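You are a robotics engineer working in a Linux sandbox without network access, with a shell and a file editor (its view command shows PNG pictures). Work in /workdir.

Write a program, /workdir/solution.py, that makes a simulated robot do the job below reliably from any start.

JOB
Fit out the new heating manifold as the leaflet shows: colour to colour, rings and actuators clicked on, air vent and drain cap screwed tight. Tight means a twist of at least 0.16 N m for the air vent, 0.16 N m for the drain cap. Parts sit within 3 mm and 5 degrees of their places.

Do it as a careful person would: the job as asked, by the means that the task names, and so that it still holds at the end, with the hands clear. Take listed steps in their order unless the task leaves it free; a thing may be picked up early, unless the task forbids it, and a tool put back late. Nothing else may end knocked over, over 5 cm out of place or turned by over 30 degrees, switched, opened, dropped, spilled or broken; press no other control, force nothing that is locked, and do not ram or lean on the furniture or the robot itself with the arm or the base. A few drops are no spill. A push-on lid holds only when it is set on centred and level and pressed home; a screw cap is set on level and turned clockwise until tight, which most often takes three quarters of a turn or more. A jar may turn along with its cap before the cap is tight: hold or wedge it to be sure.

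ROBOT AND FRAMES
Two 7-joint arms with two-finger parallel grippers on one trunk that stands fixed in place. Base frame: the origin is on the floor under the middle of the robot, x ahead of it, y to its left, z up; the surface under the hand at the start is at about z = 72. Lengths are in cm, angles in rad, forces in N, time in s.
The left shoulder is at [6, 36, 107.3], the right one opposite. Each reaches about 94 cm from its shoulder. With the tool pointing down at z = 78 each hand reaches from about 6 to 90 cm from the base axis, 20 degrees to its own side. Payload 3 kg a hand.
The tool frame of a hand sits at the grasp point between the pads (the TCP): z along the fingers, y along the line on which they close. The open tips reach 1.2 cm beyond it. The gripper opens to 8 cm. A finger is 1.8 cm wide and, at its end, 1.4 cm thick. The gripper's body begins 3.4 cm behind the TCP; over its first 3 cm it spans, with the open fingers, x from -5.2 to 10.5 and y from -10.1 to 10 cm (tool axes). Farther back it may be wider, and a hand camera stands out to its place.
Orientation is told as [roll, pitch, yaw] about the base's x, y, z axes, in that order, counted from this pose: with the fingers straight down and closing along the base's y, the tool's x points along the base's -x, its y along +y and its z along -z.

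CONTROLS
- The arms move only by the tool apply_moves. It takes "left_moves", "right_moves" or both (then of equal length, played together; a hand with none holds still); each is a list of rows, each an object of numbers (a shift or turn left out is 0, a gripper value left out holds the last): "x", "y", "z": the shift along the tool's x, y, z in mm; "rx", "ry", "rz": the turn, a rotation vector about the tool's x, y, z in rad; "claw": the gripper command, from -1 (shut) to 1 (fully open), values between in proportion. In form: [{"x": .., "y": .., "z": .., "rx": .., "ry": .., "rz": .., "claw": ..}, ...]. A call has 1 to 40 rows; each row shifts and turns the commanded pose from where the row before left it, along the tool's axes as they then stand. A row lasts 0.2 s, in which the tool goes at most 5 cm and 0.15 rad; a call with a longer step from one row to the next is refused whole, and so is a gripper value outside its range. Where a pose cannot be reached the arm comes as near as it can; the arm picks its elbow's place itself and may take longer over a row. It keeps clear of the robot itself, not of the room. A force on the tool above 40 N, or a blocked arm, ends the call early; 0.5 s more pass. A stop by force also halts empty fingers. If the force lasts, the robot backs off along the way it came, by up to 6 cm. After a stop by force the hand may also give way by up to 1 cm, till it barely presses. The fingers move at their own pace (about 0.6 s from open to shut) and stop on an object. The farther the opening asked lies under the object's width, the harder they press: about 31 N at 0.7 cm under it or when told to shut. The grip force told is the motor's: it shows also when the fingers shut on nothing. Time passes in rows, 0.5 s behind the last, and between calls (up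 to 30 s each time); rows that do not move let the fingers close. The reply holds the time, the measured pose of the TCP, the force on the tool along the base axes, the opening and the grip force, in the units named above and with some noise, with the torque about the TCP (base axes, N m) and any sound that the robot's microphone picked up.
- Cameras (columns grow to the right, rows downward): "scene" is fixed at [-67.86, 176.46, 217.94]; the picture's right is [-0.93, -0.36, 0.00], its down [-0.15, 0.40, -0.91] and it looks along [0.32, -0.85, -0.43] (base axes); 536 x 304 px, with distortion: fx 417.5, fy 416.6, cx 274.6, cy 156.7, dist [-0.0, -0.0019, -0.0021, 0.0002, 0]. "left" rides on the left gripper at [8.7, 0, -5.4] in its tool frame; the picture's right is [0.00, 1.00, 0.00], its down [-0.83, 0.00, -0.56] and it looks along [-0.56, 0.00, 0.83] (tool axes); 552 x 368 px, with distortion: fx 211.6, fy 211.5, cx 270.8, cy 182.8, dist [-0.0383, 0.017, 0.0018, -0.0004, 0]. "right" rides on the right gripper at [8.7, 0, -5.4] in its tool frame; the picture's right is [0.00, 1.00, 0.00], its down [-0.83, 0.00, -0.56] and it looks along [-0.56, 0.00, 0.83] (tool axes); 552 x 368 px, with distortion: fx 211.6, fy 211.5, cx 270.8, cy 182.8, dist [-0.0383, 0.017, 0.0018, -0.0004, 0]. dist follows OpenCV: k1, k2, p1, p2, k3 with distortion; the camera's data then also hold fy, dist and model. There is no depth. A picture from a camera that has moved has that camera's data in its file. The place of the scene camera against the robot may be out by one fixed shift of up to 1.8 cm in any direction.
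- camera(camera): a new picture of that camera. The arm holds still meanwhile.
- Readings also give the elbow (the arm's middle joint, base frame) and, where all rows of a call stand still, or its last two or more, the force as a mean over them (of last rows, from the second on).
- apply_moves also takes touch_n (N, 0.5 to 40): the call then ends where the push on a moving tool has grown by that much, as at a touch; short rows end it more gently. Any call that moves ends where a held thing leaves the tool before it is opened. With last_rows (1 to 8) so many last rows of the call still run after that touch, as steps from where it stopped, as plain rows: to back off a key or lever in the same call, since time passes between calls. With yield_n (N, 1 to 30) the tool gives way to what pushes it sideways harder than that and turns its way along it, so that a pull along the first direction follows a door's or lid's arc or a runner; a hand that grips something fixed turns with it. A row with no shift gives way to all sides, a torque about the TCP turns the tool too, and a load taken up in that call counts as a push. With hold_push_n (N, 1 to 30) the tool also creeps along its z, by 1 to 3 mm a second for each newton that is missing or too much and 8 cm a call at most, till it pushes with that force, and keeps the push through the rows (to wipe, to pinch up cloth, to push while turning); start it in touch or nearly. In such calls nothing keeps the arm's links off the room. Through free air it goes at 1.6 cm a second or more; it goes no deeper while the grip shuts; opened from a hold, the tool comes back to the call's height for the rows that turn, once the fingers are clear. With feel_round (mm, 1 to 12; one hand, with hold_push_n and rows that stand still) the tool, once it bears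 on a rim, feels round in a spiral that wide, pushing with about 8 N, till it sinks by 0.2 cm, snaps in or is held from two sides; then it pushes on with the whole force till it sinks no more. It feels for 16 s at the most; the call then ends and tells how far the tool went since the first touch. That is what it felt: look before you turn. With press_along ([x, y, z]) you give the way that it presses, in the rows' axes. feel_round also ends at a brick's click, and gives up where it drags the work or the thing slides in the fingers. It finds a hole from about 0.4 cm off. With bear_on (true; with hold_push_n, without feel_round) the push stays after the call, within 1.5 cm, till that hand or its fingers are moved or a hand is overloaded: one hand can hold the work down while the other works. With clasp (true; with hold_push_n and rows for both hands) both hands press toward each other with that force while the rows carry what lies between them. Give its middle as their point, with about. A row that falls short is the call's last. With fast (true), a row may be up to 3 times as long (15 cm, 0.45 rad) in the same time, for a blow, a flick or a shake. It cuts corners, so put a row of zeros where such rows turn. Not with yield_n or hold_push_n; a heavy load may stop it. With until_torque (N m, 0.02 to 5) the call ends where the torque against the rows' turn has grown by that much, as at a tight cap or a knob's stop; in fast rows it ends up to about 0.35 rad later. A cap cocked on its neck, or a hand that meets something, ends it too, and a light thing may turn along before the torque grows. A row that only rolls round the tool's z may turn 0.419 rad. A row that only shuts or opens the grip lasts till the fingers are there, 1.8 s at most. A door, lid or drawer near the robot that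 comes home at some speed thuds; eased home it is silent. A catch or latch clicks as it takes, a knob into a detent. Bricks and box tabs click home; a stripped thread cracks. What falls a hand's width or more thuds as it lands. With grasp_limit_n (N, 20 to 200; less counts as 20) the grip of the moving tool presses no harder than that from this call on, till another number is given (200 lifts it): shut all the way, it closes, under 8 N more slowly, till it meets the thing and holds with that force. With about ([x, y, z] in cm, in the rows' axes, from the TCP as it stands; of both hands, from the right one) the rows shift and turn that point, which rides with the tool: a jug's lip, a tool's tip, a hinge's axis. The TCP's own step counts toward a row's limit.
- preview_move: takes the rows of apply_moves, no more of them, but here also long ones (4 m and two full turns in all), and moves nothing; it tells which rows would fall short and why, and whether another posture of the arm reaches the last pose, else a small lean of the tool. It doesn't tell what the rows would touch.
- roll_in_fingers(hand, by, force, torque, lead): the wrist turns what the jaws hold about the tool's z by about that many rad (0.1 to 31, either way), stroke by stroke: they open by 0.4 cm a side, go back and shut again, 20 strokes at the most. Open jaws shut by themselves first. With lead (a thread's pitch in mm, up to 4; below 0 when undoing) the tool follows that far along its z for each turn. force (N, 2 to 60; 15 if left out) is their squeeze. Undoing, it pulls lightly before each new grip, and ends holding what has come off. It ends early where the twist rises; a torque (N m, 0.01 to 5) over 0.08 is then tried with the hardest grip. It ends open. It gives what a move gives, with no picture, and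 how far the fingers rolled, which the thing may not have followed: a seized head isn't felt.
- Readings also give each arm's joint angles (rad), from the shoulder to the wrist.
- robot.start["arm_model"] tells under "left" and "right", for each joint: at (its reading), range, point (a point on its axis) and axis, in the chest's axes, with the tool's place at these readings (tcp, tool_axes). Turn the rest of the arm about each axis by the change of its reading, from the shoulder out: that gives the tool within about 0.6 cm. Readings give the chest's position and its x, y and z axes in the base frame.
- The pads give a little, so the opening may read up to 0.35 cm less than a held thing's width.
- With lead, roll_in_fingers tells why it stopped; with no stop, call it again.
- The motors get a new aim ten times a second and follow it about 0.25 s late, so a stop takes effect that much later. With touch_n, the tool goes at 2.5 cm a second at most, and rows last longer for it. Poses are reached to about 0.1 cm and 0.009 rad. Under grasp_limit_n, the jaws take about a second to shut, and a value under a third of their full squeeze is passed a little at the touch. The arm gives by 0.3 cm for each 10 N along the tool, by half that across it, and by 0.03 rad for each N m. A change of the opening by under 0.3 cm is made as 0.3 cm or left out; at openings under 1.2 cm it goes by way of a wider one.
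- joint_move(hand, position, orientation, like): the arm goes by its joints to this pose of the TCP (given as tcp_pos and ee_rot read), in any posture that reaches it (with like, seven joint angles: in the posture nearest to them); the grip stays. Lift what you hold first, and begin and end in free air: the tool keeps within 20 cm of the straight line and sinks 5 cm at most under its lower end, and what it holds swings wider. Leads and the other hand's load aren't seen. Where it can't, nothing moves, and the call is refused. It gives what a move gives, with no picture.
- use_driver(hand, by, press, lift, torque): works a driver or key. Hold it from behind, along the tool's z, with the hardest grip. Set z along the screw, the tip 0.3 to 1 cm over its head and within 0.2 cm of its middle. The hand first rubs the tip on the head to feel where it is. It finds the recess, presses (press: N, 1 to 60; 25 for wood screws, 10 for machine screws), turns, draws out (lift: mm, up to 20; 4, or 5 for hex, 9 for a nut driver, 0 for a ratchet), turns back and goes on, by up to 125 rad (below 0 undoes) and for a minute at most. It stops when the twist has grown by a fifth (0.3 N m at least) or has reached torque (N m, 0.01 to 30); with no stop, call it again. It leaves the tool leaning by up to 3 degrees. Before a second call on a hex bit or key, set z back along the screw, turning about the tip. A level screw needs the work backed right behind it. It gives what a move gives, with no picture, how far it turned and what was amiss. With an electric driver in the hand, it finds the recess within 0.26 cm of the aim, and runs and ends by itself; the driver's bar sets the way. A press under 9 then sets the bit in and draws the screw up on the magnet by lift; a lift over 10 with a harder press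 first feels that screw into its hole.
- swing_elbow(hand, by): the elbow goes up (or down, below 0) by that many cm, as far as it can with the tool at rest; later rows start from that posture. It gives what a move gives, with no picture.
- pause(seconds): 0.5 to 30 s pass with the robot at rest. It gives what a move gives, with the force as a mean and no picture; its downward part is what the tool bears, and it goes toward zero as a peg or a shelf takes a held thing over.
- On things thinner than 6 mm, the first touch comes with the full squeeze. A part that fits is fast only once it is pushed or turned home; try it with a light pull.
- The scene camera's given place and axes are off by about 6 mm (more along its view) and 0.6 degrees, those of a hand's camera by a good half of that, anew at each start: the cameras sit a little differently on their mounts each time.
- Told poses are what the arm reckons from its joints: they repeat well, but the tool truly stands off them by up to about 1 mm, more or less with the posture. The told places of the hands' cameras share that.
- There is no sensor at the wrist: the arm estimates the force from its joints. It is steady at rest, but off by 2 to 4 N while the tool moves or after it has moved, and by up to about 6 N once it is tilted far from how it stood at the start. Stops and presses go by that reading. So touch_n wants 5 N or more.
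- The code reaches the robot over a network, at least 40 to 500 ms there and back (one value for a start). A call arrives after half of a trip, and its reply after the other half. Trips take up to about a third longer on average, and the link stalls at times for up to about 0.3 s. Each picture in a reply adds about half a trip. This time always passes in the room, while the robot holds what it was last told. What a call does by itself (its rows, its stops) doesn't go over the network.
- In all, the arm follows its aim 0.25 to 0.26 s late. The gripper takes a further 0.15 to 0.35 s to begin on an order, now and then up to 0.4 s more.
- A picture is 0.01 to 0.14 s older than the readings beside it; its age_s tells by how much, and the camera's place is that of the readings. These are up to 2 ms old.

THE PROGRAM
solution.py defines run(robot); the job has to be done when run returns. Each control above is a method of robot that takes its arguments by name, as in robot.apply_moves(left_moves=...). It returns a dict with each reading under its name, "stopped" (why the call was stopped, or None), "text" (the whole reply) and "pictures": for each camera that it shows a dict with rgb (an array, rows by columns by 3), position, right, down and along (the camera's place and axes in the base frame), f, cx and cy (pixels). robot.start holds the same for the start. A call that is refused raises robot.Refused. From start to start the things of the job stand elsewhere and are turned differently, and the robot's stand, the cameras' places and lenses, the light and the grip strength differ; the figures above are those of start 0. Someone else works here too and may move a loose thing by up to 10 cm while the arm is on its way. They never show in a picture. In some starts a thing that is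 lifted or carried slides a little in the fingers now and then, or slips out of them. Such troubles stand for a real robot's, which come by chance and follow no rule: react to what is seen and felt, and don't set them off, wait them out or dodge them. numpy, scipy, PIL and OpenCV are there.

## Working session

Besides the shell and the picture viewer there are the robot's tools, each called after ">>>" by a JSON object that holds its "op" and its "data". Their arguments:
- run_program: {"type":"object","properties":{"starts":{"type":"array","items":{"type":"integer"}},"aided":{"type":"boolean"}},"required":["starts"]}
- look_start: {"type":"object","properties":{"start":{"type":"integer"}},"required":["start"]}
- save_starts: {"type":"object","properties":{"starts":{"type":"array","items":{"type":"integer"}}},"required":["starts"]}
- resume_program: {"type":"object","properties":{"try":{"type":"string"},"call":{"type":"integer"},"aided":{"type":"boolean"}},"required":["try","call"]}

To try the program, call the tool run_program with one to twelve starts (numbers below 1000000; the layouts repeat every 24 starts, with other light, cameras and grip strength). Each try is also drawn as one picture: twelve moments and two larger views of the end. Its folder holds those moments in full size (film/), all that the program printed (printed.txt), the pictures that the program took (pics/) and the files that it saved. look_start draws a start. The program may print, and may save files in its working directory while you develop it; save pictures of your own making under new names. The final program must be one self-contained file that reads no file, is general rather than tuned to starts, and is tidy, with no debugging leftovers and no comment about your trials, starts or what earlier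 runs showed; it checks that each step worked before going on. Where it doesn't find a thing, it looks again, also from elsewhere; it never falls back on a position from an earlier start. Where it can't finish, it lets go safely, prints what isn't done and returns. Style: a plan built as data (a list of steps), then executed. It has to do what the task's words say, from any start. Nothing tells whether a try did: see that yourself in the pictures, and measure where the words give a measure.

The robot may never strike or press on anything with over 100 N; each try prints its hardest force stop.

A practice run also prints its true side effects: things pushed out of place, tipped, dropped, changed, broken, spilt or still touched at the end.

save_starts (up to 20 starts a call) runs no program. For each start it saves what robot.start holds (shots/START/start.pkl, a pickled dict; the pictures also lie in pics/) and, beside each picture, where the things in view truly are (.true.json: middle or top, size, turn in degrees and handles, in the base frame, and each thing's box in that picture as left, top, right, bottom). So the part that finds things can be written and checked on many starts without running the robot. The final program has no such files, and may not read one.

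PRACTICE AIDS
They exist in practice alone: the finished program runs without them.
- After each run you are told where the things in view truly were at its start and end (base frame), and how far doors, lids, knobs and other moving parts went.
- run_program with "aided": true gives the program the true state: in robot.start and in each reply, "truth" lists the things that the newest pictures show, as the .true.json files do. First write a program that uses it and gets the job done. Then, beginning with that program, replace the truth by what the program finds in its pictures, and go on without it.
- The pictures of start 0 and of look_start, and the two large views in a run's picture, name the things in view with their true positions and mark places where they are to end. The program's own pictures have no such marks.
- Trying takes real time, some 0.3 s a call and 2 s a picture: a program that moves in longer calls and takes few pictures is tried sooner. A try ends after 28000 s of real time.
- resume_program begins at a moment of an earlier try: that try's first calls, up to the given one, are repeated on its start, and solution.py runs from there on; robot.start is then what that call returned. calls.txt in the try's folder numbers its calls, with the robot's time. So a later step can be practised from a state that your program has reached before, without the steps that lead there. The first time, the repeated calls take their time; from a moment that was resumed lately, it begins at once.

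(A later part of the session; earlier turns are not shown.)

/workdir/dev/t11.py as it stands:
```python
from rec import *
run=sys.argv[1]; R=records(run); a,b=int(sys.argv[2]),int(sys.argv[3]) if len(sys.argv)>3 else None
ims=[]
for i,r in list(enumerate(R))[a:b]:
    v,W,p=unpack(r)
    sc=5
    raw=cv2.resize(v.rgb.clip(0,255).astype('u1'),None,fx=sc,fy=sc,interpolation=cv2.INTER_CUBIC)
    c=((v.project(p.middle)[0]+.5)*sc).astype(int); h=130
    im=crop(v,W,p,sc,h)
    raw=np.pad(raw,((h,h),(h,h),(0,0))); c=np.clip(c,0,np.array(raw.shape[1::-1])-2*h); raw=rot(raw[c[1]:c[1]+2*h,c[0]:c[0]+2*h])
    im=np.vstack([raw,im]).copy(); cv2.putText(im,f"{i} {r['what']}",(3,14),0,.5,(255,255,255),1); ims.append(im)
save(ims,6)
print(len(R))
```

>>> {"op": "run_program", "data": {"starts": [36,37,38,39,40,41,42,43,48,49,54,57]}}

```text
start 36: the program ran to its end; ended at 1592 s after 803 calls; force stops 0; side effects: none; picture: runs/024_start36/film.png
truly, at the start (base frame, cm): valve insert middle [62.5, 34.3, 74.4], turned 118.0 degrees; flow meter middle [67.9, 2.4, 75.7], turned 110.0 degrees; valve insert middle [88.0, 39.9, 74.4], turned 139.0 degrees; flow meter middle [71.4, -13.0, 75.7], turned -90.0 degrees; valve insert middle [72.1, 35.3, 74.4], turned -16.0 degrees; flow meter middle [78.2, -13.0, 75.7], turned -90.0 degrees; valve insert middle [92.7, 36.3, 73.5], turned -120.0 degrees; flow meter middle [73.7, -21.6, 75.7], turned 45.0 degrees; blue thermometer middle [67.4, 24.9, 74.3], turned -104.0 degrees; red thermometer middle [82.5, 55.5, 73.4], turned 1.0 degrees; red actuator middle [78.2, -26.6, 75.5], turned -90.0 degrees; locking ring middle [62.2, 41.4, 73.7], turned -23.0 degrees; yellow actuator middle [62.1, -27.3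, 74.8], turned -62.0 degrees; locking ring middle [68.9, 39.6, 73.7], turned 8.0 degrees; green actuator middle [83.9, -26.3, 74.8], turned 28.0 degrees; locking ring middle [78.2, 39.8, 73.7], turned -90.0 degrees
truly, at the end (base frame, cm): flow meter middle [82.9, 16.8, 80.2], turned 125.0 degrees; flow meter middle [82.8, 11.9, 80.2], turned -86.0 degrees; blue thermometer middle [74.9, 23.0, 78.7], turned -115.0 degrees; red thermometer middle [82.9, 22.8, 78.7], turned -57.0 degrees; red actuator middle [74.9, 16.9, 80.6], turned -82.0 degrees; yellow actuator middle [74.8, 11.9, 80.6], turned -131.0 degrees; locking ring middle [82.8, 6.9, 79.7], turned -6.0 degrees; green actuator middle [74.8, 6.9, 80.6], turned 110.0 degrees; locking ring middle [82.8, 11.9, 79.7], turned -96.0 degrees; blue actuator middle [74.7, 1.9, 80.6], turned -70.0 degrees; locking ring middle [82.9, 16.9, 79.7], turned -2.0 degrees; air vent middle [82.7, -4.1, 80.5], turned 25.0 degrees; drain cap middle [74.7, -4.1, 78.8], turned 113.0 degrees; hand towel middle [61.1, -68.9, 88.1], its own corners [[46.7, -92.1, 88.1], [76.5, -90.7, 88.1], [74.7, -46.6, 88.1], [45.2, -47.9, 88.1]], 100% lying open; soap bar drawer middle [63.8, -63.5, 77.6], slid to 0.0 (shut 0.0, open 27.0); moth block drawer middle [96.2, -63.5, 77.6], slid to 0.0 (shut 0.0, open 27.0)
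truly, parts that move: soap bar drawer slides from 0 (shut) to 270 (open) mm: 0 at the start, 0 to 0 on the way, 0 at the end; moth block drawer slides from 0 (shut) to 270 (open) mm: 0 at the start, 0 to 0 on the way, 0 at the end
air vent: the part slipped out of the fingers

start 37: the program ran to its end; ended at 1365 s after 816 calls; force stops 0; side effects: none; picture: runs/024_start37/film.png
truly, at the start (base frame, cm): valve insert middle [71.1, 30.5, 74.4], turned 144.0 degrees; flow meter middle [65.9, -7.8, 75.7], turned 124.0 degrees; valve insert middle [92.0, 34.5, 73.5], turned -93.0 degrees; flow meter middle [71.4, -18.0, 75.7], turned -90.0 degrees; valve insert middle [78.2, 28.0, 74.4], turned -90.0 degrees; flow meter middle [78.2, -18.0, 75.7], turned -90.0 degrees; valve insert middle [73.3, 26.4, 74.4], turned 84.0 degrees; flow meter middle [83.4, -20.6, 75.7], turned -87.0 degrees; blue thermometer middle [66.1, 43.7, 74.3], turned -149.0 degrees; red thermometer middle [83.6, 45.4, 73.4], turned 80.0 degrees; red actuator middle [79.3, -33.9, 74.8], turned -47.0 degrees; locking ring middle [64.6, 34.8, 73.7], turned -90.0 degrees; yellow actuator middle [63.1, -26.7, 74.8], turned 180.0 degrees; locking ring middle [70.4, 36.9, 73.7], turned -79.0 degrees; green actuator middle [84.0, -27.3, 74.8], turned 161.0 degrees; locking ring middle [78.2, 34.8, 73.7], turned -90.0 degrees
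truly, at the end (base frame, cm): flow meter middle [82.8, 11.9, 80.2], turned 167.0 degrees; flow meter middle [82.8, 6.8, 80.2], turned -109.0 degrees; flow meter middle [82.7, -3.1, 80.2], turned -109.0 degrees; blue thermometer middle [74.9, 17.9, 78.7], turned -169.0 degrees; red thermometer middle [82.9, 17.8, 78.7], turned -120.0 degrees; red actuator middle [74.8, 11.9, 80.6], turned 124.0 degrees; locking ring middle [82.7, -3.1, 79.7], turned -31.0 degrees; yellow actuator middle [74.8, 6.9, 80.6], turned 113.0 degrees; locking ring middle [82.8, 1.9, 79.7], turned -69.0 degrees; green actuator middle [74.8, 1.9, 80.6], turned -112.0 degrees; locking ring middle [82.8, 6.9, 79.7], turned -102.0 degrees; blue actuator middle [74.7, -3.1, 80.6], turned -56.0 degrees; locking ring middle [82.8, 11.9, 79.7], turned -71.0 degrees; air vent middle [82.7, -9.1, 80.5], turned -27.0 degrees; drain cap middle [74.7, -9.1, 78.8], turned -23.0 degrees; hand towel middle [61.0, -75.0, 88.1], its own corners [[46.5, -98.1, 88.1], [76.4, -96.9, 88.1], [74.9, -52.6, 88.1], [45.0, -53.9, 88.1]], 100% lying open
red thermometer: the fingers did not close on the red thermometer

start 38: the program ran to its end; ended at 1525 s after 941 calls; force stops 0; side effects: none; picture: runs/024_start38/film.png
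truly, at the start (base frame, cm): valve insert middle [64.6, 23.0, 74.4], turned -90.0 degrees; flow meter middle [65.4, -25.9, 75.7], turned -112.0 degrees; valve insert middle [71.4, 23.0, 74.4], turned -90.0 degrees; flow meter middle [70.0, -32.1, 75.7], turned -85.0 degrees; valve insert middle [91.8, 25.2, 73.5], turned -25.0 degrees; flow meter middle [83.4, -24.0, 75.7], turned -54.0 degrees; valve insert middle [85.0, 23.0, 74.4], turned -90.0 degrees; flow meter middle [82.5, -28.0, 75.7], turned 25.0 degrees; blue thermometer middle [65.4, 8.2, 74.3], turned -3.0 degrees; red thermometer middle [80.7, 47.8, 73.4], turned -100.0 degrees; red actuator middle [77.2, -37.3, 74.8], turned 164.0 degrees; locking ring middle [64.6, 29.8, 73.7], turned -90.0 degrees; yellow actuator middle [64.9, -33.0, 74.8], turned -58.0 degrees; locking ring middle [69.4, 31.9, 73.7], turned 104.0 degrees; green actuator middle [85.0, -36.6, 75.5], turned -90.0 degrees; locking ring middle [77.2, 25.9, 73.7], turned -74.0 degrees
truly, at the end (base frame, cm): flow meter middle [82.7, 6.9, 80.2], turned -130.0 degrees; flow meter middle [82.5, -8.1, 80.2], turned -68.0 degrees; flow meter middle [82.6, 1.9, 80.2], turned -67.0 degrees; flow meter middle [82.5, -3.1, 80.2], turned 10.0 degrees; blue thermometer middle [74.9, 13.1, 78.7], turned -26.0 degrees; red thermometer middle [82.9, 12.9, 78.7], turned -139.0 degrees; red actuator middle [74.8, 7.0, 80.6], turned 120.0 degrees; locking ring middle [82.6, -3.1, 79.7], turned -58.0 degrees; yellow actuator middle [74.7, 2.0, 80.6], turned -53.0 degrees; locking ring middle [82.5, -8.1, 79.7], turned -157.0 degrees; green actuator middle [74.6, -3.0, 80.6], turned -60.0 degrees; locking ring middle [82.8, 6.9, 79.7], turned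 -74.0 degrees; blue actuator middle [74.5, -8.0, 80.6], turned 178.0 degrees; locking ring middle [82.7, 1.9, 79.7], turned -93.0 degrees; air vent middle [82.4, -14.1, 80.5], turned -53.0 degrees; drain cap middle [74.4, -14.0, 78.8], turned -147.0 degrees
air vent: it found no way into its seat
air vent: it found no way into its seat

start 39: the program ran to its end; ended at 1392 s after 831 calls; force stops 0; side effects: none; picture: runs/024_start39/film.png
truly, at the start (base frame, cm): valve insert middle [64.6, 28.0, 74.4], turned -90.0 degrees; flow meter middle [63.4, -2.8, 75.7], turned 168.0 degrees; valve insert middle [71.9, 30.5, 74.4], turned -120.0 degrees; flow meter middle [74.5, -17.5, 75.7], turned 127.0 degrees; valve insert middle [81.5, 27.0, 74.4], turned 21.0 degrees; flow meter middle [84.2, -23.0, 75.7], turned -138.0 degrees; valve insert middle [91.4, 31.2, 73.5], turned 67.0 degrees; flow meter middle [85.0, -18.0, 75.7], turned -90.0 degrees; blue thermometer middle [67.1, 41.6, 74.3], turned -10.0 degrees; red thermometer middle [78.1, 46.5, 73.8], turned -173.0 degrees; red actuator middle [78.2, -31.6, 75.5], turned -90.0 degrees; locking ring middle [63.4, 33.7, 73.7], turned 141.0 degrees; yellow actuator middle [61.2, -33.3, 74.8], turned 52.0 degrees; locking ring middle [74.6, 36.3, 73.7], turned -17.0 degrees; green actuator middle [85.0, -31.6, 75.5], turned -90.0 degrees; locking ring middle [83.1, 33.9, 73.7], turned 27.0 degrees
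truly, at the end (base frame, cm): flow meter middle [82.9, 11.8, 80.2], turned -139.0 degrees; flow meter middle [82.9, 1.8, 80.2], turned 108.0 degrees; flow meter middle [82.8, -3.2, 80.2], turned -154.0 degrees; flow meter middle [82.9, 6.8, 80.2], turned -96.0 degrees; blue thermometer middle [74.9, 17.9, 78.7], turned -37.0 degrees; red thermometer middle [82.9, 17.8, 78.7], turned -137.0 degrees; red actuator middle [74.9, 11.9, 80.6], turned -72.0 degrees; locking ring middle [82.9, 1.8, 79.7], turned 136.0 degrees; yellow actuator middle [74.9, 6.9, 80.6], turned -109.0 degrees; locking ring middle [82.9, 6.8, 79.7], turned -25.0 degrees; green actuator middle [74.9, 1.9, 80.6], turned -55.0 degrees; locking ring middle [82.9, 11.8, 79.7], turned 28.0 degrees; blue actuator middle [74.8, -3.1, 80.6], turned -112.0 degrees; locking ring middle [82.8, -3.2, 79.7], turned 25.0 degrees; air vent middle [82.8, -9.2, 80.5], turned -58.0 degrees; drain cap middle [74.8, -9.1, 78.8], turned -38.0 degrees

start 40: the program ran to its end; ended at 1793 s after 1082 calls; force stops 0; side effects: none; picture: runs/024_start40/film.png
truly, at the start (base frame, cm): valve insert middle [65.5, 20.2, 74.4], turned -161.0 degrees; flow meter middle [64.4, 2.8, 75.7], turned -65.0 degrees; valve insert middle [92.5, 24.3, 73.0], turned 27.0 degrees; flow meter middle [71.4, -28.0, 75.7], turned -90.0 degrees; valve insert middle [78.2, 18.0, 74.4], turned -90.0 degrees; flow meter middle [83.8, -32.0, 75.7], turned -5.0 degrees; valve insert middle [85.0, 18.0, 74.4], turned -90.0 degrees; flow meter middle [85.0, -28.0, 75.7], turned -90.0 degrees; blue thermometer middle [60.8, 30.1, 74.3], turned -108.0 degrees; red thermometer middle [84.1, 40.1, 73.4],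 turned -70.0 degrees; red actuator middle [78.2, -38.4, 74.8], turned -29.0 degrees; locking ring middle [64.6, 24.8, 73.7], turned -90.0 degrees; yellow actuator middle [64.7, -16.4, 74.8], turned -14.0 degrees; locking ring middle [71.4, 24.8, 73.7], turned -90.0 degrees; green actuator middle [85.0, -41.6, 75.5], turned -90.0 degrees; locking ring middle [76.7, 22.6, 73.7], turned 52.0 degrees
truly, at the end (base frame, cm): valve insert middle [74.8, -3.0, 78.9], turned -165.0 degrees; flow meter middle [82.9, 1.9, 80.2], turned -44.0 degrees; valve insert middle [74.8, -13.0, 78.9], turned 62.0 degrees; flow meter middle [82.8, -8.0, 80.2], turned -80.0 degrees; valve insert middle [74.8, 1.9, 78.9], turned -105.0 degrees; flow meter middle [82.9, -13.1, 80.2], turned -11.0 degrees; valve insert middle [74.8, -8.0, 78.9], turned -90.0 degrees; flow meter middle [82.8, -3.0, 80.2], turned -105.0 degrees; blue thermometer middle [60.8, 30.1, 74.3], turned -108.0 degrees; red thermometer middle [84.1, 40.1, 73.4], turned -70.0 degrees; red actuator middle [10.8, -16.2, 6.5], turned -48.0 degrees; locking ring middle [82.8, -3.0, 79.7], turned -81.0 degrees; yellow actuator middle [64.8, -16.1, 74.8], turned 67.0 degrees; locking ring middle [82.8, -8.0, 79.7], turned -42.0 degrees; green actuator middle [85.0, -41.6, 75.5], turned -90.0 degrees; locking ring middle [82.9, 2.0, 79.7], turned 54.0 degrees
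truly, parts that move: soap bar drawer slides from 0 (shut) to 270 (open) mm: 0 at the start, 0 to 0 on the way, 0 at the end
red actuator: the part slipped out of the fingers
red actuator: no red actuator can be taken
red actuator: no red actuator can be taken
red actuator: no red actuator can be taken
red actuator: no red actuator can be taken
red actuator: no red actuator can be taken
Not done: red actuator, yellow actuator, green actuator, blue actuator, red thermometer, blue thermometer

start 41: the program ran to its end; ended at 3026 s after 1357 calls; force stops 0; side effects: none; picture: runs/024_start41/film.png
truly, at the start (base frame, cm): valve insert middle [65.2, 30.9, 74.4], turned 6.0 degrees; flow meter middle [61.2, -30.4, 75.7], turned 173.0 degrees; valve insert middle [69.7, 25.8, 74.4], turned -8.0 degrees; flow meter middle [67.5, -27.0, 75.7], turned 23.0 degrees; valve insert middle [91.0, 30.2, 73.5], turned -115.0 degrees; flow meter middle [74.9, -18.9, 75.7], turned -173.0 degrees; valve insert middle [69.5, 30.7, 74.4], turned -2.0 degrees; flow meter middle [82.5, -19.2, 75.7], turned 79.0 degrees; blue thermometer middle [88.3, 44.9, 74.3], turned 88.0 degrees; red thermometer middle [74.1, 41.1, 74.3], turned 4.0 degrees; red actuator middle [75.5, -34.2, 74.8], turned -69.0 degrees; locking ring middle [76.5, 30.3, 73.7], turned 156.0 degrees; yellow actuator middle [61.6, -23.2, 74.8], turned -102.0 degrees; locking ring middle [66.7, 36.8, 73.7], turned 158.0 degrees; green actuator middle [84.7, -32.7, 74.8], turned 104.0 degrees; locking ring middle [91.6, 37.0, 72.8], turned 38.0 degrees
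truly, at the end (base frame, cm): flow meter middle [82.9, -3.1, 80.2], turned 10.0 degrees; blue thermometer middle [88.3, 44.9, 74.3], turned 88.0 degrees; red thermometer middle [74.1, 41.1, 74.3], turned 4.0 degrees; red actuator middle [77.7, -52.9, 73.9], turned -70.0 degrees; yellow actuator middle [61.9, -23.3, 74.8], turned -18.0 degrees; locking ring middle [82.8, 1.9, 79.7], turned 148.0 degrees; green actuator middle [85.0, -32.6, 74.8], turned 27.0 degrees; locking ring middle [82.8, -3.1, 79.7], turned 80.0 degrees; blue actuator middle [83.7, -24.1, 74.8], turned 32.0 degrees; air vent middle [82.8, -9.1, 80.5], turned -150.0 degrees; drain cap middle [74.8, -9.1, 78.8], turned 178.0 degrees; hand towel middle [61.0, -75.0, 88.1], its own corners [[46.5, -98.1, 88.1], [76.4, -96.9, 88.1], [74.9, -52.6, 88.1], [45.0, -53.9, 88.1]], 100% lying open; soap bar drawer middle [63.8, -68.5, 77.6], slid to -0.0 (shut 0.0, open 27.0); moth block drawer middle [96.2, -68.5, 77.6], slid to 0.0 (shut 0.0, open 27.0)
truly, parts that move: soap bar drawer slides from 0 (shut) to 270 (open) mm: -0 at the start, -0 to -0 on the way, -0 at the end; moth block drawer slides from 0 (shut) to 270 (open) mm: 0 at the start, 0 to 0 on the way, 0 at the end
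flow meter: things have moved near the flow meter
Not done: red actuator, yellow actuator, green actuator, blue actuator, red thermometer, blue thermometer

start 42: the program did not end by itself; ended at 640 s after 304 calls; force stops 25, the hardest at 74 N; side effects: hm vent is still touched; picture: runs/024_start42/film.png
truly, at the start (base frame, cm): valve insert middle [78.6, 30.2, 74.4], turned 90.0 degrees; flow meter middle [63.9, 2.8, 75.7], turned -103.0 degrees; valve insert middle [71.4, 23.0, 74.4], turned -90.0 degrees; flow meter middle [71.4, -23.0, 75.7], turned -90.0 degrees; valve insert middle [75.6, 23.2, 74.4], turned 170.0 degrees; flow meter middle [76.6, -22.0, 75.7], turned 22.0 degrees; valve insert middle [87.3, 23.8, 74.4], turned 53.0 degrees; flow meter middle [82.9, -23.7, 75.7], turned -129.0 degrees; blue thermometer middle [62.0, 38.4, 74.3], turned -12.0 degrees; red thermometer middle [77.7, 45.1, 73.4], turned -173.0 degrees; red actuator middle [77.4, -32.6, 74.8], turned 41.0 degrees; locking ring middle [64.6, 29.8, 73.7], turned -90.0 degrees; yellow actuator middle [62.9, -3.3, 74.8], turned -143.0 degrees; locking ring middle [72.1, 31.2, 73.7], turned -55.0 degrees; green actuator middle [84.1, -35.6, 74.8], turned -2.0 degrees; locking ring middle [80.9, 23.1, 73.7], turned 94.0 degrees
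truly, at the end (base frame, cm): valve insert middle [77.6, 29.1, 74.4], turned 88.0 degrees; flow meter middle [62.1, 2.0, 75.7], turned -105.0 degrees; flow meter middle [64.8, -32.9, 73.9], turned -86.0 degrees; valve insert middle [74.4, 22.1, 74.4], turned 169.0 degrees; flow meter middle [71.7, -30.8, 73.9], turned -26.0 degrees; valve insert middle [86.1, 22.4, 74.4], turned 52.0 degrees; blue thermometer middle [61.2, 36.6, 74.1], turned -13.0 degrees; red thermometer middle [77.7, 45.1, 73.4], turned -173.0 degrees; red actuator middle [74.5, -34.4, 74.8], turned -102.0 degrees; locking ring middle [63.6, 29.0, 73.7], turned -92.0 degrees; yellow actuator middle [61.2, -4.2, 74.8], turned -48.0 degrees; locking ring middle [71.1, 30.2, 73.7], turned -56.0 degrees; locking ring middle [79.7, 21.9, 73.7], turned 92.0 degrees; blue actuator middle [68.6, -37.5, 75.5], turned -92.0 degrees; locking ring middle [87.0, 30.4, 73.7], turned 39.0 degrees; air vent middle [63.5, -30.0, 78.8], turned -110.0 degrees
uld
air vent: the air vent does not sit in the fingers as it should
air vent: the air vent does not sit in the fingers as it should
air vent: the air vent does not sit in the fingers as it should
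air vent: the air vent does not sit in the fingers as it should
air vent: the air vent does not sit in the fingers as it should
air vent: the air vent does not sit in the fingers as it should
air vent: the air vent does not sit in the fingers as it should
air vent: the air vent does not sit in the fingers as it should
air vent: the air vent does not sit in the fingers as it should
air vent: the air vent does not sit in the fingers as it should
air vent: the air vent does not sit in the fingers as it should
air vent: the air vent does not sit in the fingers as it should
air vent: the air vent does not sit in the fingers as it should
air vent: the air vent does not sit in the fingers as it should
air vent: the air vent does not sit in the fingers as it should
air vent: the air vent does not sit in the fingers as it should
air vent: the air vent does not sit in the fingers as it should
air vent: the air vent does not sit in the fingers as it should
air vent: the air vent does not sit in the fingers as it should
air vent: the air vent does not sit in the fingers as it should
air vent: the air vent does not sit in the fingers as it should
air vent: the air vent does not sit in the fingers as it should
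air vent: the air vent does not sit in the fingers as it should
air vent: the air vent does not sit in the fingers as it should
air vent: the air vent does not sit in the fingers as it should
air vent: the air vent does not sit in the fingers as it should
air vent: the air vent does not sit in the fingers as it should
air vent: the air vent does not sit in the fingers as it should
air vent: the air vent does not sit in the fingers as it should
air vent: the air vent does not sit in the fingers as it should
air vent: the air vent does not sit in the fingers as it should
air vent: the air vent does not sit in the fingers as it should
air vent: the air vent does not sit in the fingers as it should
air vent: the air vent does not sit in the fingers as it should
air vent: the air vent does not sit in the fingers as it should
air vent: the air vent does not sit in the fingers as it should
air vent: the air vent does not sit in the fingers as it should
air vent: the air vent does not sit in the fingers as it should
air vent: the air vent does not sit in the fingers as it should

start 43: the program ran to its end; ended at 1410 s after 856 calls; force stops 0; side effects: none; picture: runs/024_start43/film.png
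truly, at the start (base frame, cm): valve insert middle [91.8, 24.4, 73.5], turned 163.0 degrees; flow meter middle [67.8, -11.4, 75.7], turned 26.0 degrees; valve insert middle [71.4, 18.0, 74.4], turned -90.0 degrees; flow meter middle [71.4, -28.0, 75.7], turned -90.0 degrees; valve insert middle [64.6, 20.4, 74.4], turned 16.0 degrees; flow meter middle [78.2, -28.0, 75.7], turned -90.0 degrees; valve insert middle [78.9, 25.8, 74.4], turned -112.0 degrees; flow meter middle [85.0, -28.0, 75.7], turned -90.0 degrees; blue thermometer middle [67.0, 7.4, 74.3], turned -60.0 degrees; red thermometer middle [75.9, 40.1, 73.4], turned -5.0 degrees; red actuator middle [78.2, -41.6, 75.5], turned -90.0 degrees; locking ring middle [64.6, 24.8, 73.7], turned -90.0 degrees; yellow actuator middle [65.8, -36.8, 74.8], turned 140.0 degrees; locking ring middle [76.3, 20.2, 73.7], turned -115.0 degrees; green actuator middle [85.0, -38.4, 74.8], turned -86.0 degrees; locking ring middle [71.0, 24.2, 73.7], turned -151.0 degrees
truly, at the end (base frame, cm): flow meter middle [83.0, 1.9, 80.2], turned 61.0 degrees; flow meter middle [82.9, -13.0, 80.2], turned -95.0 degrees; flow meter middle [82.9, -8.1, 80.2], turned -78.0 degrees; flow meter middle [82.9, -3.0, 80.2], turned -113.0 degrees; blue thermometer middle [74.9, 8.0, 78.7], turned -66.0 degrees; red thermometer middle [83.0, 8.0, 78.7], turned -34.0 degrees; red actuator middle [74.9, 2.0, 80.6], turned -56.0 degrees; locking ring middle [82.9, -3.1, 79.7], turned -70.0 degrees; yellow actuator middle [74.9, -3.0, 80.6], turned 111.0 degrees; locking ring middle [82.9, -13.1, 79.7], turned 166.0 degrees; green actuator middle [74.9, -8.0, 80.6], turned 113.0 degrees; locking ring middle [82.9, -8.1, 79.7], turned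 -136.0 degrees; blue actuator middle [74.9, -13.0, 80.6], turned -108.0 degrees; locking ring middle [82.9, 1.9, 79.7], turned -68.0 degrees; air vent middle [82.8, -19.1, 80.5], turned 170.0 degrees; drain cap middle [74.8, -19.0, 78.8], turned -99.0 degrees
truly, parts that move: soap bar drawer slides from 0 (shut) to 270 (open) mm: 0 at the start, 0 to 0 on the way, 0 at the end

start 48: the program ran to its end; ended at 1767 s after 916 calls; force stops 0; side effects: none; picture: runs/024_start48/film.png
truly, at the start (base frame, cm): valve insert middle [76.1, 25.7, 74.4], turned -174.0 degrees; flow meter middle [61.2, -22.5, 75.7], turned -26.0 degrees; valve insert middle [67.7, 17.6, 74.4], turned -11.0 degrees; flow meter middle [71.4, -28.0, 75.7], turned -90.0 degrees; valve insert middle [80.3, 17.4, 74.4], turned 26.0 degrees; flow meter middle [75.7, -31.7, 75.7], turned 101.0 degrees; valve insert middle [83.4, 24.9, 74.4], turned 171.0 degrees; flow meter middle [85.0, -28.0, 75.7], turned -90.0 degrees; blue thermometer middle [69.3, 29.8, 74.3], turned -91.0 degrees; red thermometer middle [81.9, 32.8, 74.3], turned -34.0 degrees; red actuator middle [78.2, -41.6, 75.5], turned -90.0 degrees; locking ring middle [73.2, 15.8, 73.7], turned -178.0 degrees; yellow actuator middle [64.5, -37.1, 74.8], turned 29.0 degrees; locking ring middle [68.4, 23.3, 73.7], turned -17.0 degrees; green actuator middle [85.0, -41.6, 75.5], turned -90.0 degrees; locking ring middle [90.8, 19.0, 72.8], turned 95.0 degrees
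truly, at the end (base frame, cm): flow meter middle [82.9, 1.9, 80.2], turned 12.0 degrees; flow meter middle [82.8, -8.2, 80.2], turned -75.0 degrees; flow meter middle [82.8, -13.1, 80.2], turned 93.0 degrees; flow meter middle [82.8, -3.1, 80.2], turned -108.0 degrees; blue thermometer middle [74.9, 7.9, 78.7], turned -108.0 degrees; red thermometer middle [82.9, 7.8, 78.7], turned -56.0 degrees; red actuator middle [74.9, 1.9, 80.6], turned -50.0 degrees; locking ring middle [82.9, 1.8, 79.7], turned -163.0 degrees; yellow actuator middle [74.8, -3.1, 80.6], turned 117.0 degrees; locking ring middle [82.8, -3.2, 79.7], turned -1.0 degrees; green actuator middle [74.8, -8.1, 80.6], turned -76.0 degrees; locking ring middle [82.8, -13.2, 79.7], turned 154.0 degrees; blue actuator middle [74.8, -13.1, 80.6], turned -63.0 degrees; locking ring middle [82.8, -8.2, 79.7], turned -25.0 degrees; air vent middle [82.7, -19.2, 80.5], turned 116.0 degrees; drain cap middle [74.7, -19.1, 78.8], turned -108.0 degrees
valve insert: things have moved near the valve insert

start 49: the program ran to its end; ended at 1375 s after 852 calls; force stops 0; side effects: none; picture: runs/024_start49/film.png
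truly, at the start (base frame, cm): valve insert middle [66.6, 23.8, 74.4], turned -99.0 degrees; flow meter middle [65.4, -32.8, 75.7], turned 108.0 degrees; valve insert middle [71.3, 26.8, 74.4], turned 147.0 degrees; flow meter middle [71.4, -23.0, 75.7], turned -90.0 degrees; valve insert middle [79.1, 26.4, 74.4], turned -4.0 degrees; flow meter middle [76.3, -25.5, 75.7], turned 64.0 degrees; valve insert middle [83.1, 24.1, 74.4], turned 56.0 degrees; flow meter middle [85.0, -23.0, 75.7], turned -90.0 degrees; blue thermometer middle [61.9, 18.8, 74.3], turned -89.0 degrees; red thermometer middle [78.5, 38.5, 74.3], turned -24.0 degrees; red actuator middle [78.2, -36.6, 75.5], turned -90.0 degrees; locking ring middle [62.4, 31.2, 73.7], turned 44.0 degrees; yellow actuator middle [64.0, -8.7, 74.8], turned 101.0 degrees; locking ring middle [90.2, 25.1, 73.3], turned -119.0 degrees; green actuator middle [85.0, -36.6, 75.5], turned -90.0 degrees; locking ring middle [79.9, 31.1, 73.7], turned 14.0 degrees
truly, at the end (base frame, cm): flow meter middle [82.7, -8.0, 80.2], turned 121.0 degrees; flow meter middle [82.8, 1.9, 80.2], turned -100.0 degrees; flow meter middle [82.7, -3.0, 80.2], turned 45.0 degrees; flow meter middle [82.8, 6.9, 80.2], turned -99.0 degrees; blue thermometer middle [74.9, 13.1, 78.7], turned -94.0 degrees; red thermometer middle [82.9, 13.0, 78.7], turned -59.0 degrees; red actuator middle [74.8, 7.0, 80.6], turned -58.0 degrees; locking ring middle [82.8, 2.0, 79.7], turned 49.0 degrees; yellow actuator middle [74.8, 2.0, 80.6], turned 65.0 degrees; locking ring middle [82.8, -3.0, 79.7], turned -62.0 degrees; green actuator middle [74.8, -3.0, 80.6], turned -55.0 degrees; locking ring middle [82.8, 7.0, 79.7], turned 26.0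 degrees; blue actuator middle [74.7, -8.0, 80.6], turned -128.0 degrees; locking ring middle [82.7, -8.0, 79.7], turned 40.0 degrees; air vent middle [82.7, -14.0, 80.5], turned 78.0 degrees; drain cap middle [74.7, -14.0, 78.8], turned -152.0 degrees
air vent: things have moved near the air vent

start 54: the program ran to its end; ended at 2479 s after 1277 calls; force stops 0; side effects: none; picture: runs/024_start54/film.png
truly, at the start (base frame, cm): valve insert middle [65.8, 31.7, 74.4], turned 80.0 degrees; flow meter middle [67.0, 2.0, 75.7], turned 177.0 degrees; valve insert middle [82.4, 26.1, 74.4], turned 156.0 degrees; flow meter middle [71.4, -18.0, 75.7], turned -90.0 degrees; valve insert middle [78.2, 28.0, 74.4], turned -90.0 degrees; flow meter middle [78.2, -18.0, 75.7], turned -90.0 degrees; valve insert middle [91.5, 33.9, 73.5], turned 136.0 degrees; flow meter middle [83.6, -27.0, 75.7], turned 41.0 degrees; blue thermometer middle [71.4, 41.6, 74.3], turned -90.0 degrees; red thermometer middle [85.3, 41.5, 74.3], turned 178.0 degrees; red actuator middle [77.8, -33.3, 74.8], turned 40.0 degrees; locking ring middle [63.7, 36.9, 73.7], turned -171.0 degrees; yellow actuator middle [61.3, -24.6, 74.8], turned -13.0 degrees; locking ring middle [79.4, 35.3, 73.7], turned -177.0 degrees; green actuator middle [85.0, -31.6, 75.5], turned -90.0 degrees; locking ring middle [88.0, 29.2, 73.7], turned 178.0 degrees
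truly, at the end (base frame, cm): flow meter middle [82.9, 12.0, 80.2], turned -139.0 degrees; flow meter middle [82.9, 6.9, 80.2], turned -108.0 degrees; flow meter middle [82.9, 1.9, 80.2], turned 3.0 degrees; flow meter middle [82.8, -3.1, 80.2], turned -5.0 degrees; blue thermometer middle [71.4, 41.6, 74.3], turned -90.0 degrees; red thermometer middle [82.9, 17.9, 78.7], turned 110.0 degrees; red actuator middle [74.9, 11.9, 80.6], turned 146.0 degrees; locking ring middle [82.8, 1.9, 79.7], turned -175.0 degrees; yellow actuator middle [74.9, 6.9, 80.6], turned -132.0 degrees; locking ring middle [82.9, 11.9, 79.7], turned 171.0 degrees; green actuator middle [74.8, 1.9, 80.6], turned -58.0 degrees; locking ring middle [82.8, -3.1, 79.7], turned -157.0 degrees; blue actuator middle [74.8, -3.1, 80.6], turned -59.0 degrees; locking ring middle [82.9, 6.9, 79.7], turned -87.0 degrees; air vent middle [82.8, -9.1, 80.5], turned 154.0 degrees; drain cap middle [74.8, -9.1, 78.8], turned -150.0 degrees
flow meter: the part slipped out of the fingers
flow meter: the part slipped out of the fingers
flow meter: the arm was stopped on its way: stopped in row 14 (right hand): the arm was blocked; the commanded pose is now the measured one
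blue thermometer: no blue thermometer can be taken
blue thermometer: no blue thermometer can be taken
blue thermometer: no blue thermometer can be taken
blue thermometer: no blue thermometer can be taken
blue thermometer: no blue thermometer can be taken
Not done: blue thermometer

start 57: the program ran to its end; ended at 1712 s after 1011 calls; force stops 0; side effects: none; picture: runs/024_start57/film.png
truly, at the start (base frame, cm): valve insert middle [64.6, 23.0, 74.4], turned -90.0 degrees; flow meter middle [64.3, -4.6, 75.7], turned 130.0 degrees; valve insert middle [84.0, 27.6, 74.4], turned 27.0 degrees; flow meter middle [69.6, -26.2, 75.7], turned 165.0 degrees; valve insert middle [88.5, 31.9, 74.4], turned -178.0 degrees; flow meter middle [69.5, -32.2, 75.7], turned 5.0 degrees; valve insert middle [81.7, 20.9, 74.4], turned -23.0 degrees; flow meter middle [83.1, -24.3, 75.7], turned 6.0 degrees; blue thermometer middle [69.9, 33.6, 74.3], turned -157.0 degrees; red thermometer middle [75.5, 42.2, 73.8], turned -177.0 degrees; red actuator middle [79.3, -37.5, 74.8], turned 54.0 degrees; locking ring middle [64.6, 29.8, 73.7], turned -90.0 degrees; yellow actuator middle [64.5, -34.8, 74.8], turned 42.0 degrees; locking ring middle [70.0, 27.3, 73.7], turned 40.0 degrees; green actuator middle [85.0, -36.6, 75.5], turned -90.0 degrees; locking ring middle [76.6, 25.2, 73.7], turned -126.0 degrees
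truly, at the end (base frame, cm): flow meter middle [82.8, 6.7, 80.2], turned 152.0 degrees; flow meter middle [82.5, -3.2, 80.2], turned 150.0 degrees; flow meter middle [82.4, -8.3, 80.2], turned -1.0 degrees; blue thermometer middle [74.9, 13.0, 78.7], turned -178.0 degrees; red thermometer middle [82.9, 12.8, 78.7], turned -12.0 degrees; red actuator middle [74.8, 6.9, 80.6], turned 149.0 degrees; locking ring middle [82.5, -3.3, 79.7], turned -61.0 degrees; yellow actuator middle [74.6, 1.9, 80.6], turned 126.0 degrees; locking ring middle [82.6, 1.7, 79.7], turned 29.0 degrees; green actuator middle [74.5, -3.1, 80.6], turned -107.0 degrees; locking ring middle [82.8, 6.7, 79.7], turned -115.0 degrees; blue actuator middle [74.4, -8.1, 80.6], turned -69.0 degrees; locking ring middle [82.4, -8.3, 79.7], turned -27.0 degrees; air vent middle [82.3, -14.3, 80.5], turned 149.0 degrees; drain cap middle [74.3, -14.1, 78.8], turned -87.0 degrees; soap bar drawer middle [63.8, -73.5, 77.6], slid to 0.0 (shut 0.0, open 27.0)
truly, parts that move: soap bar drawer slides from 0 (shut) to 270 (open) mm: 0 at the start, 0 to 0 on the way, 0 at the end
yellow actuator: the part slipped out of the fingers
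green actuator: the part slipped out of the fingers
```

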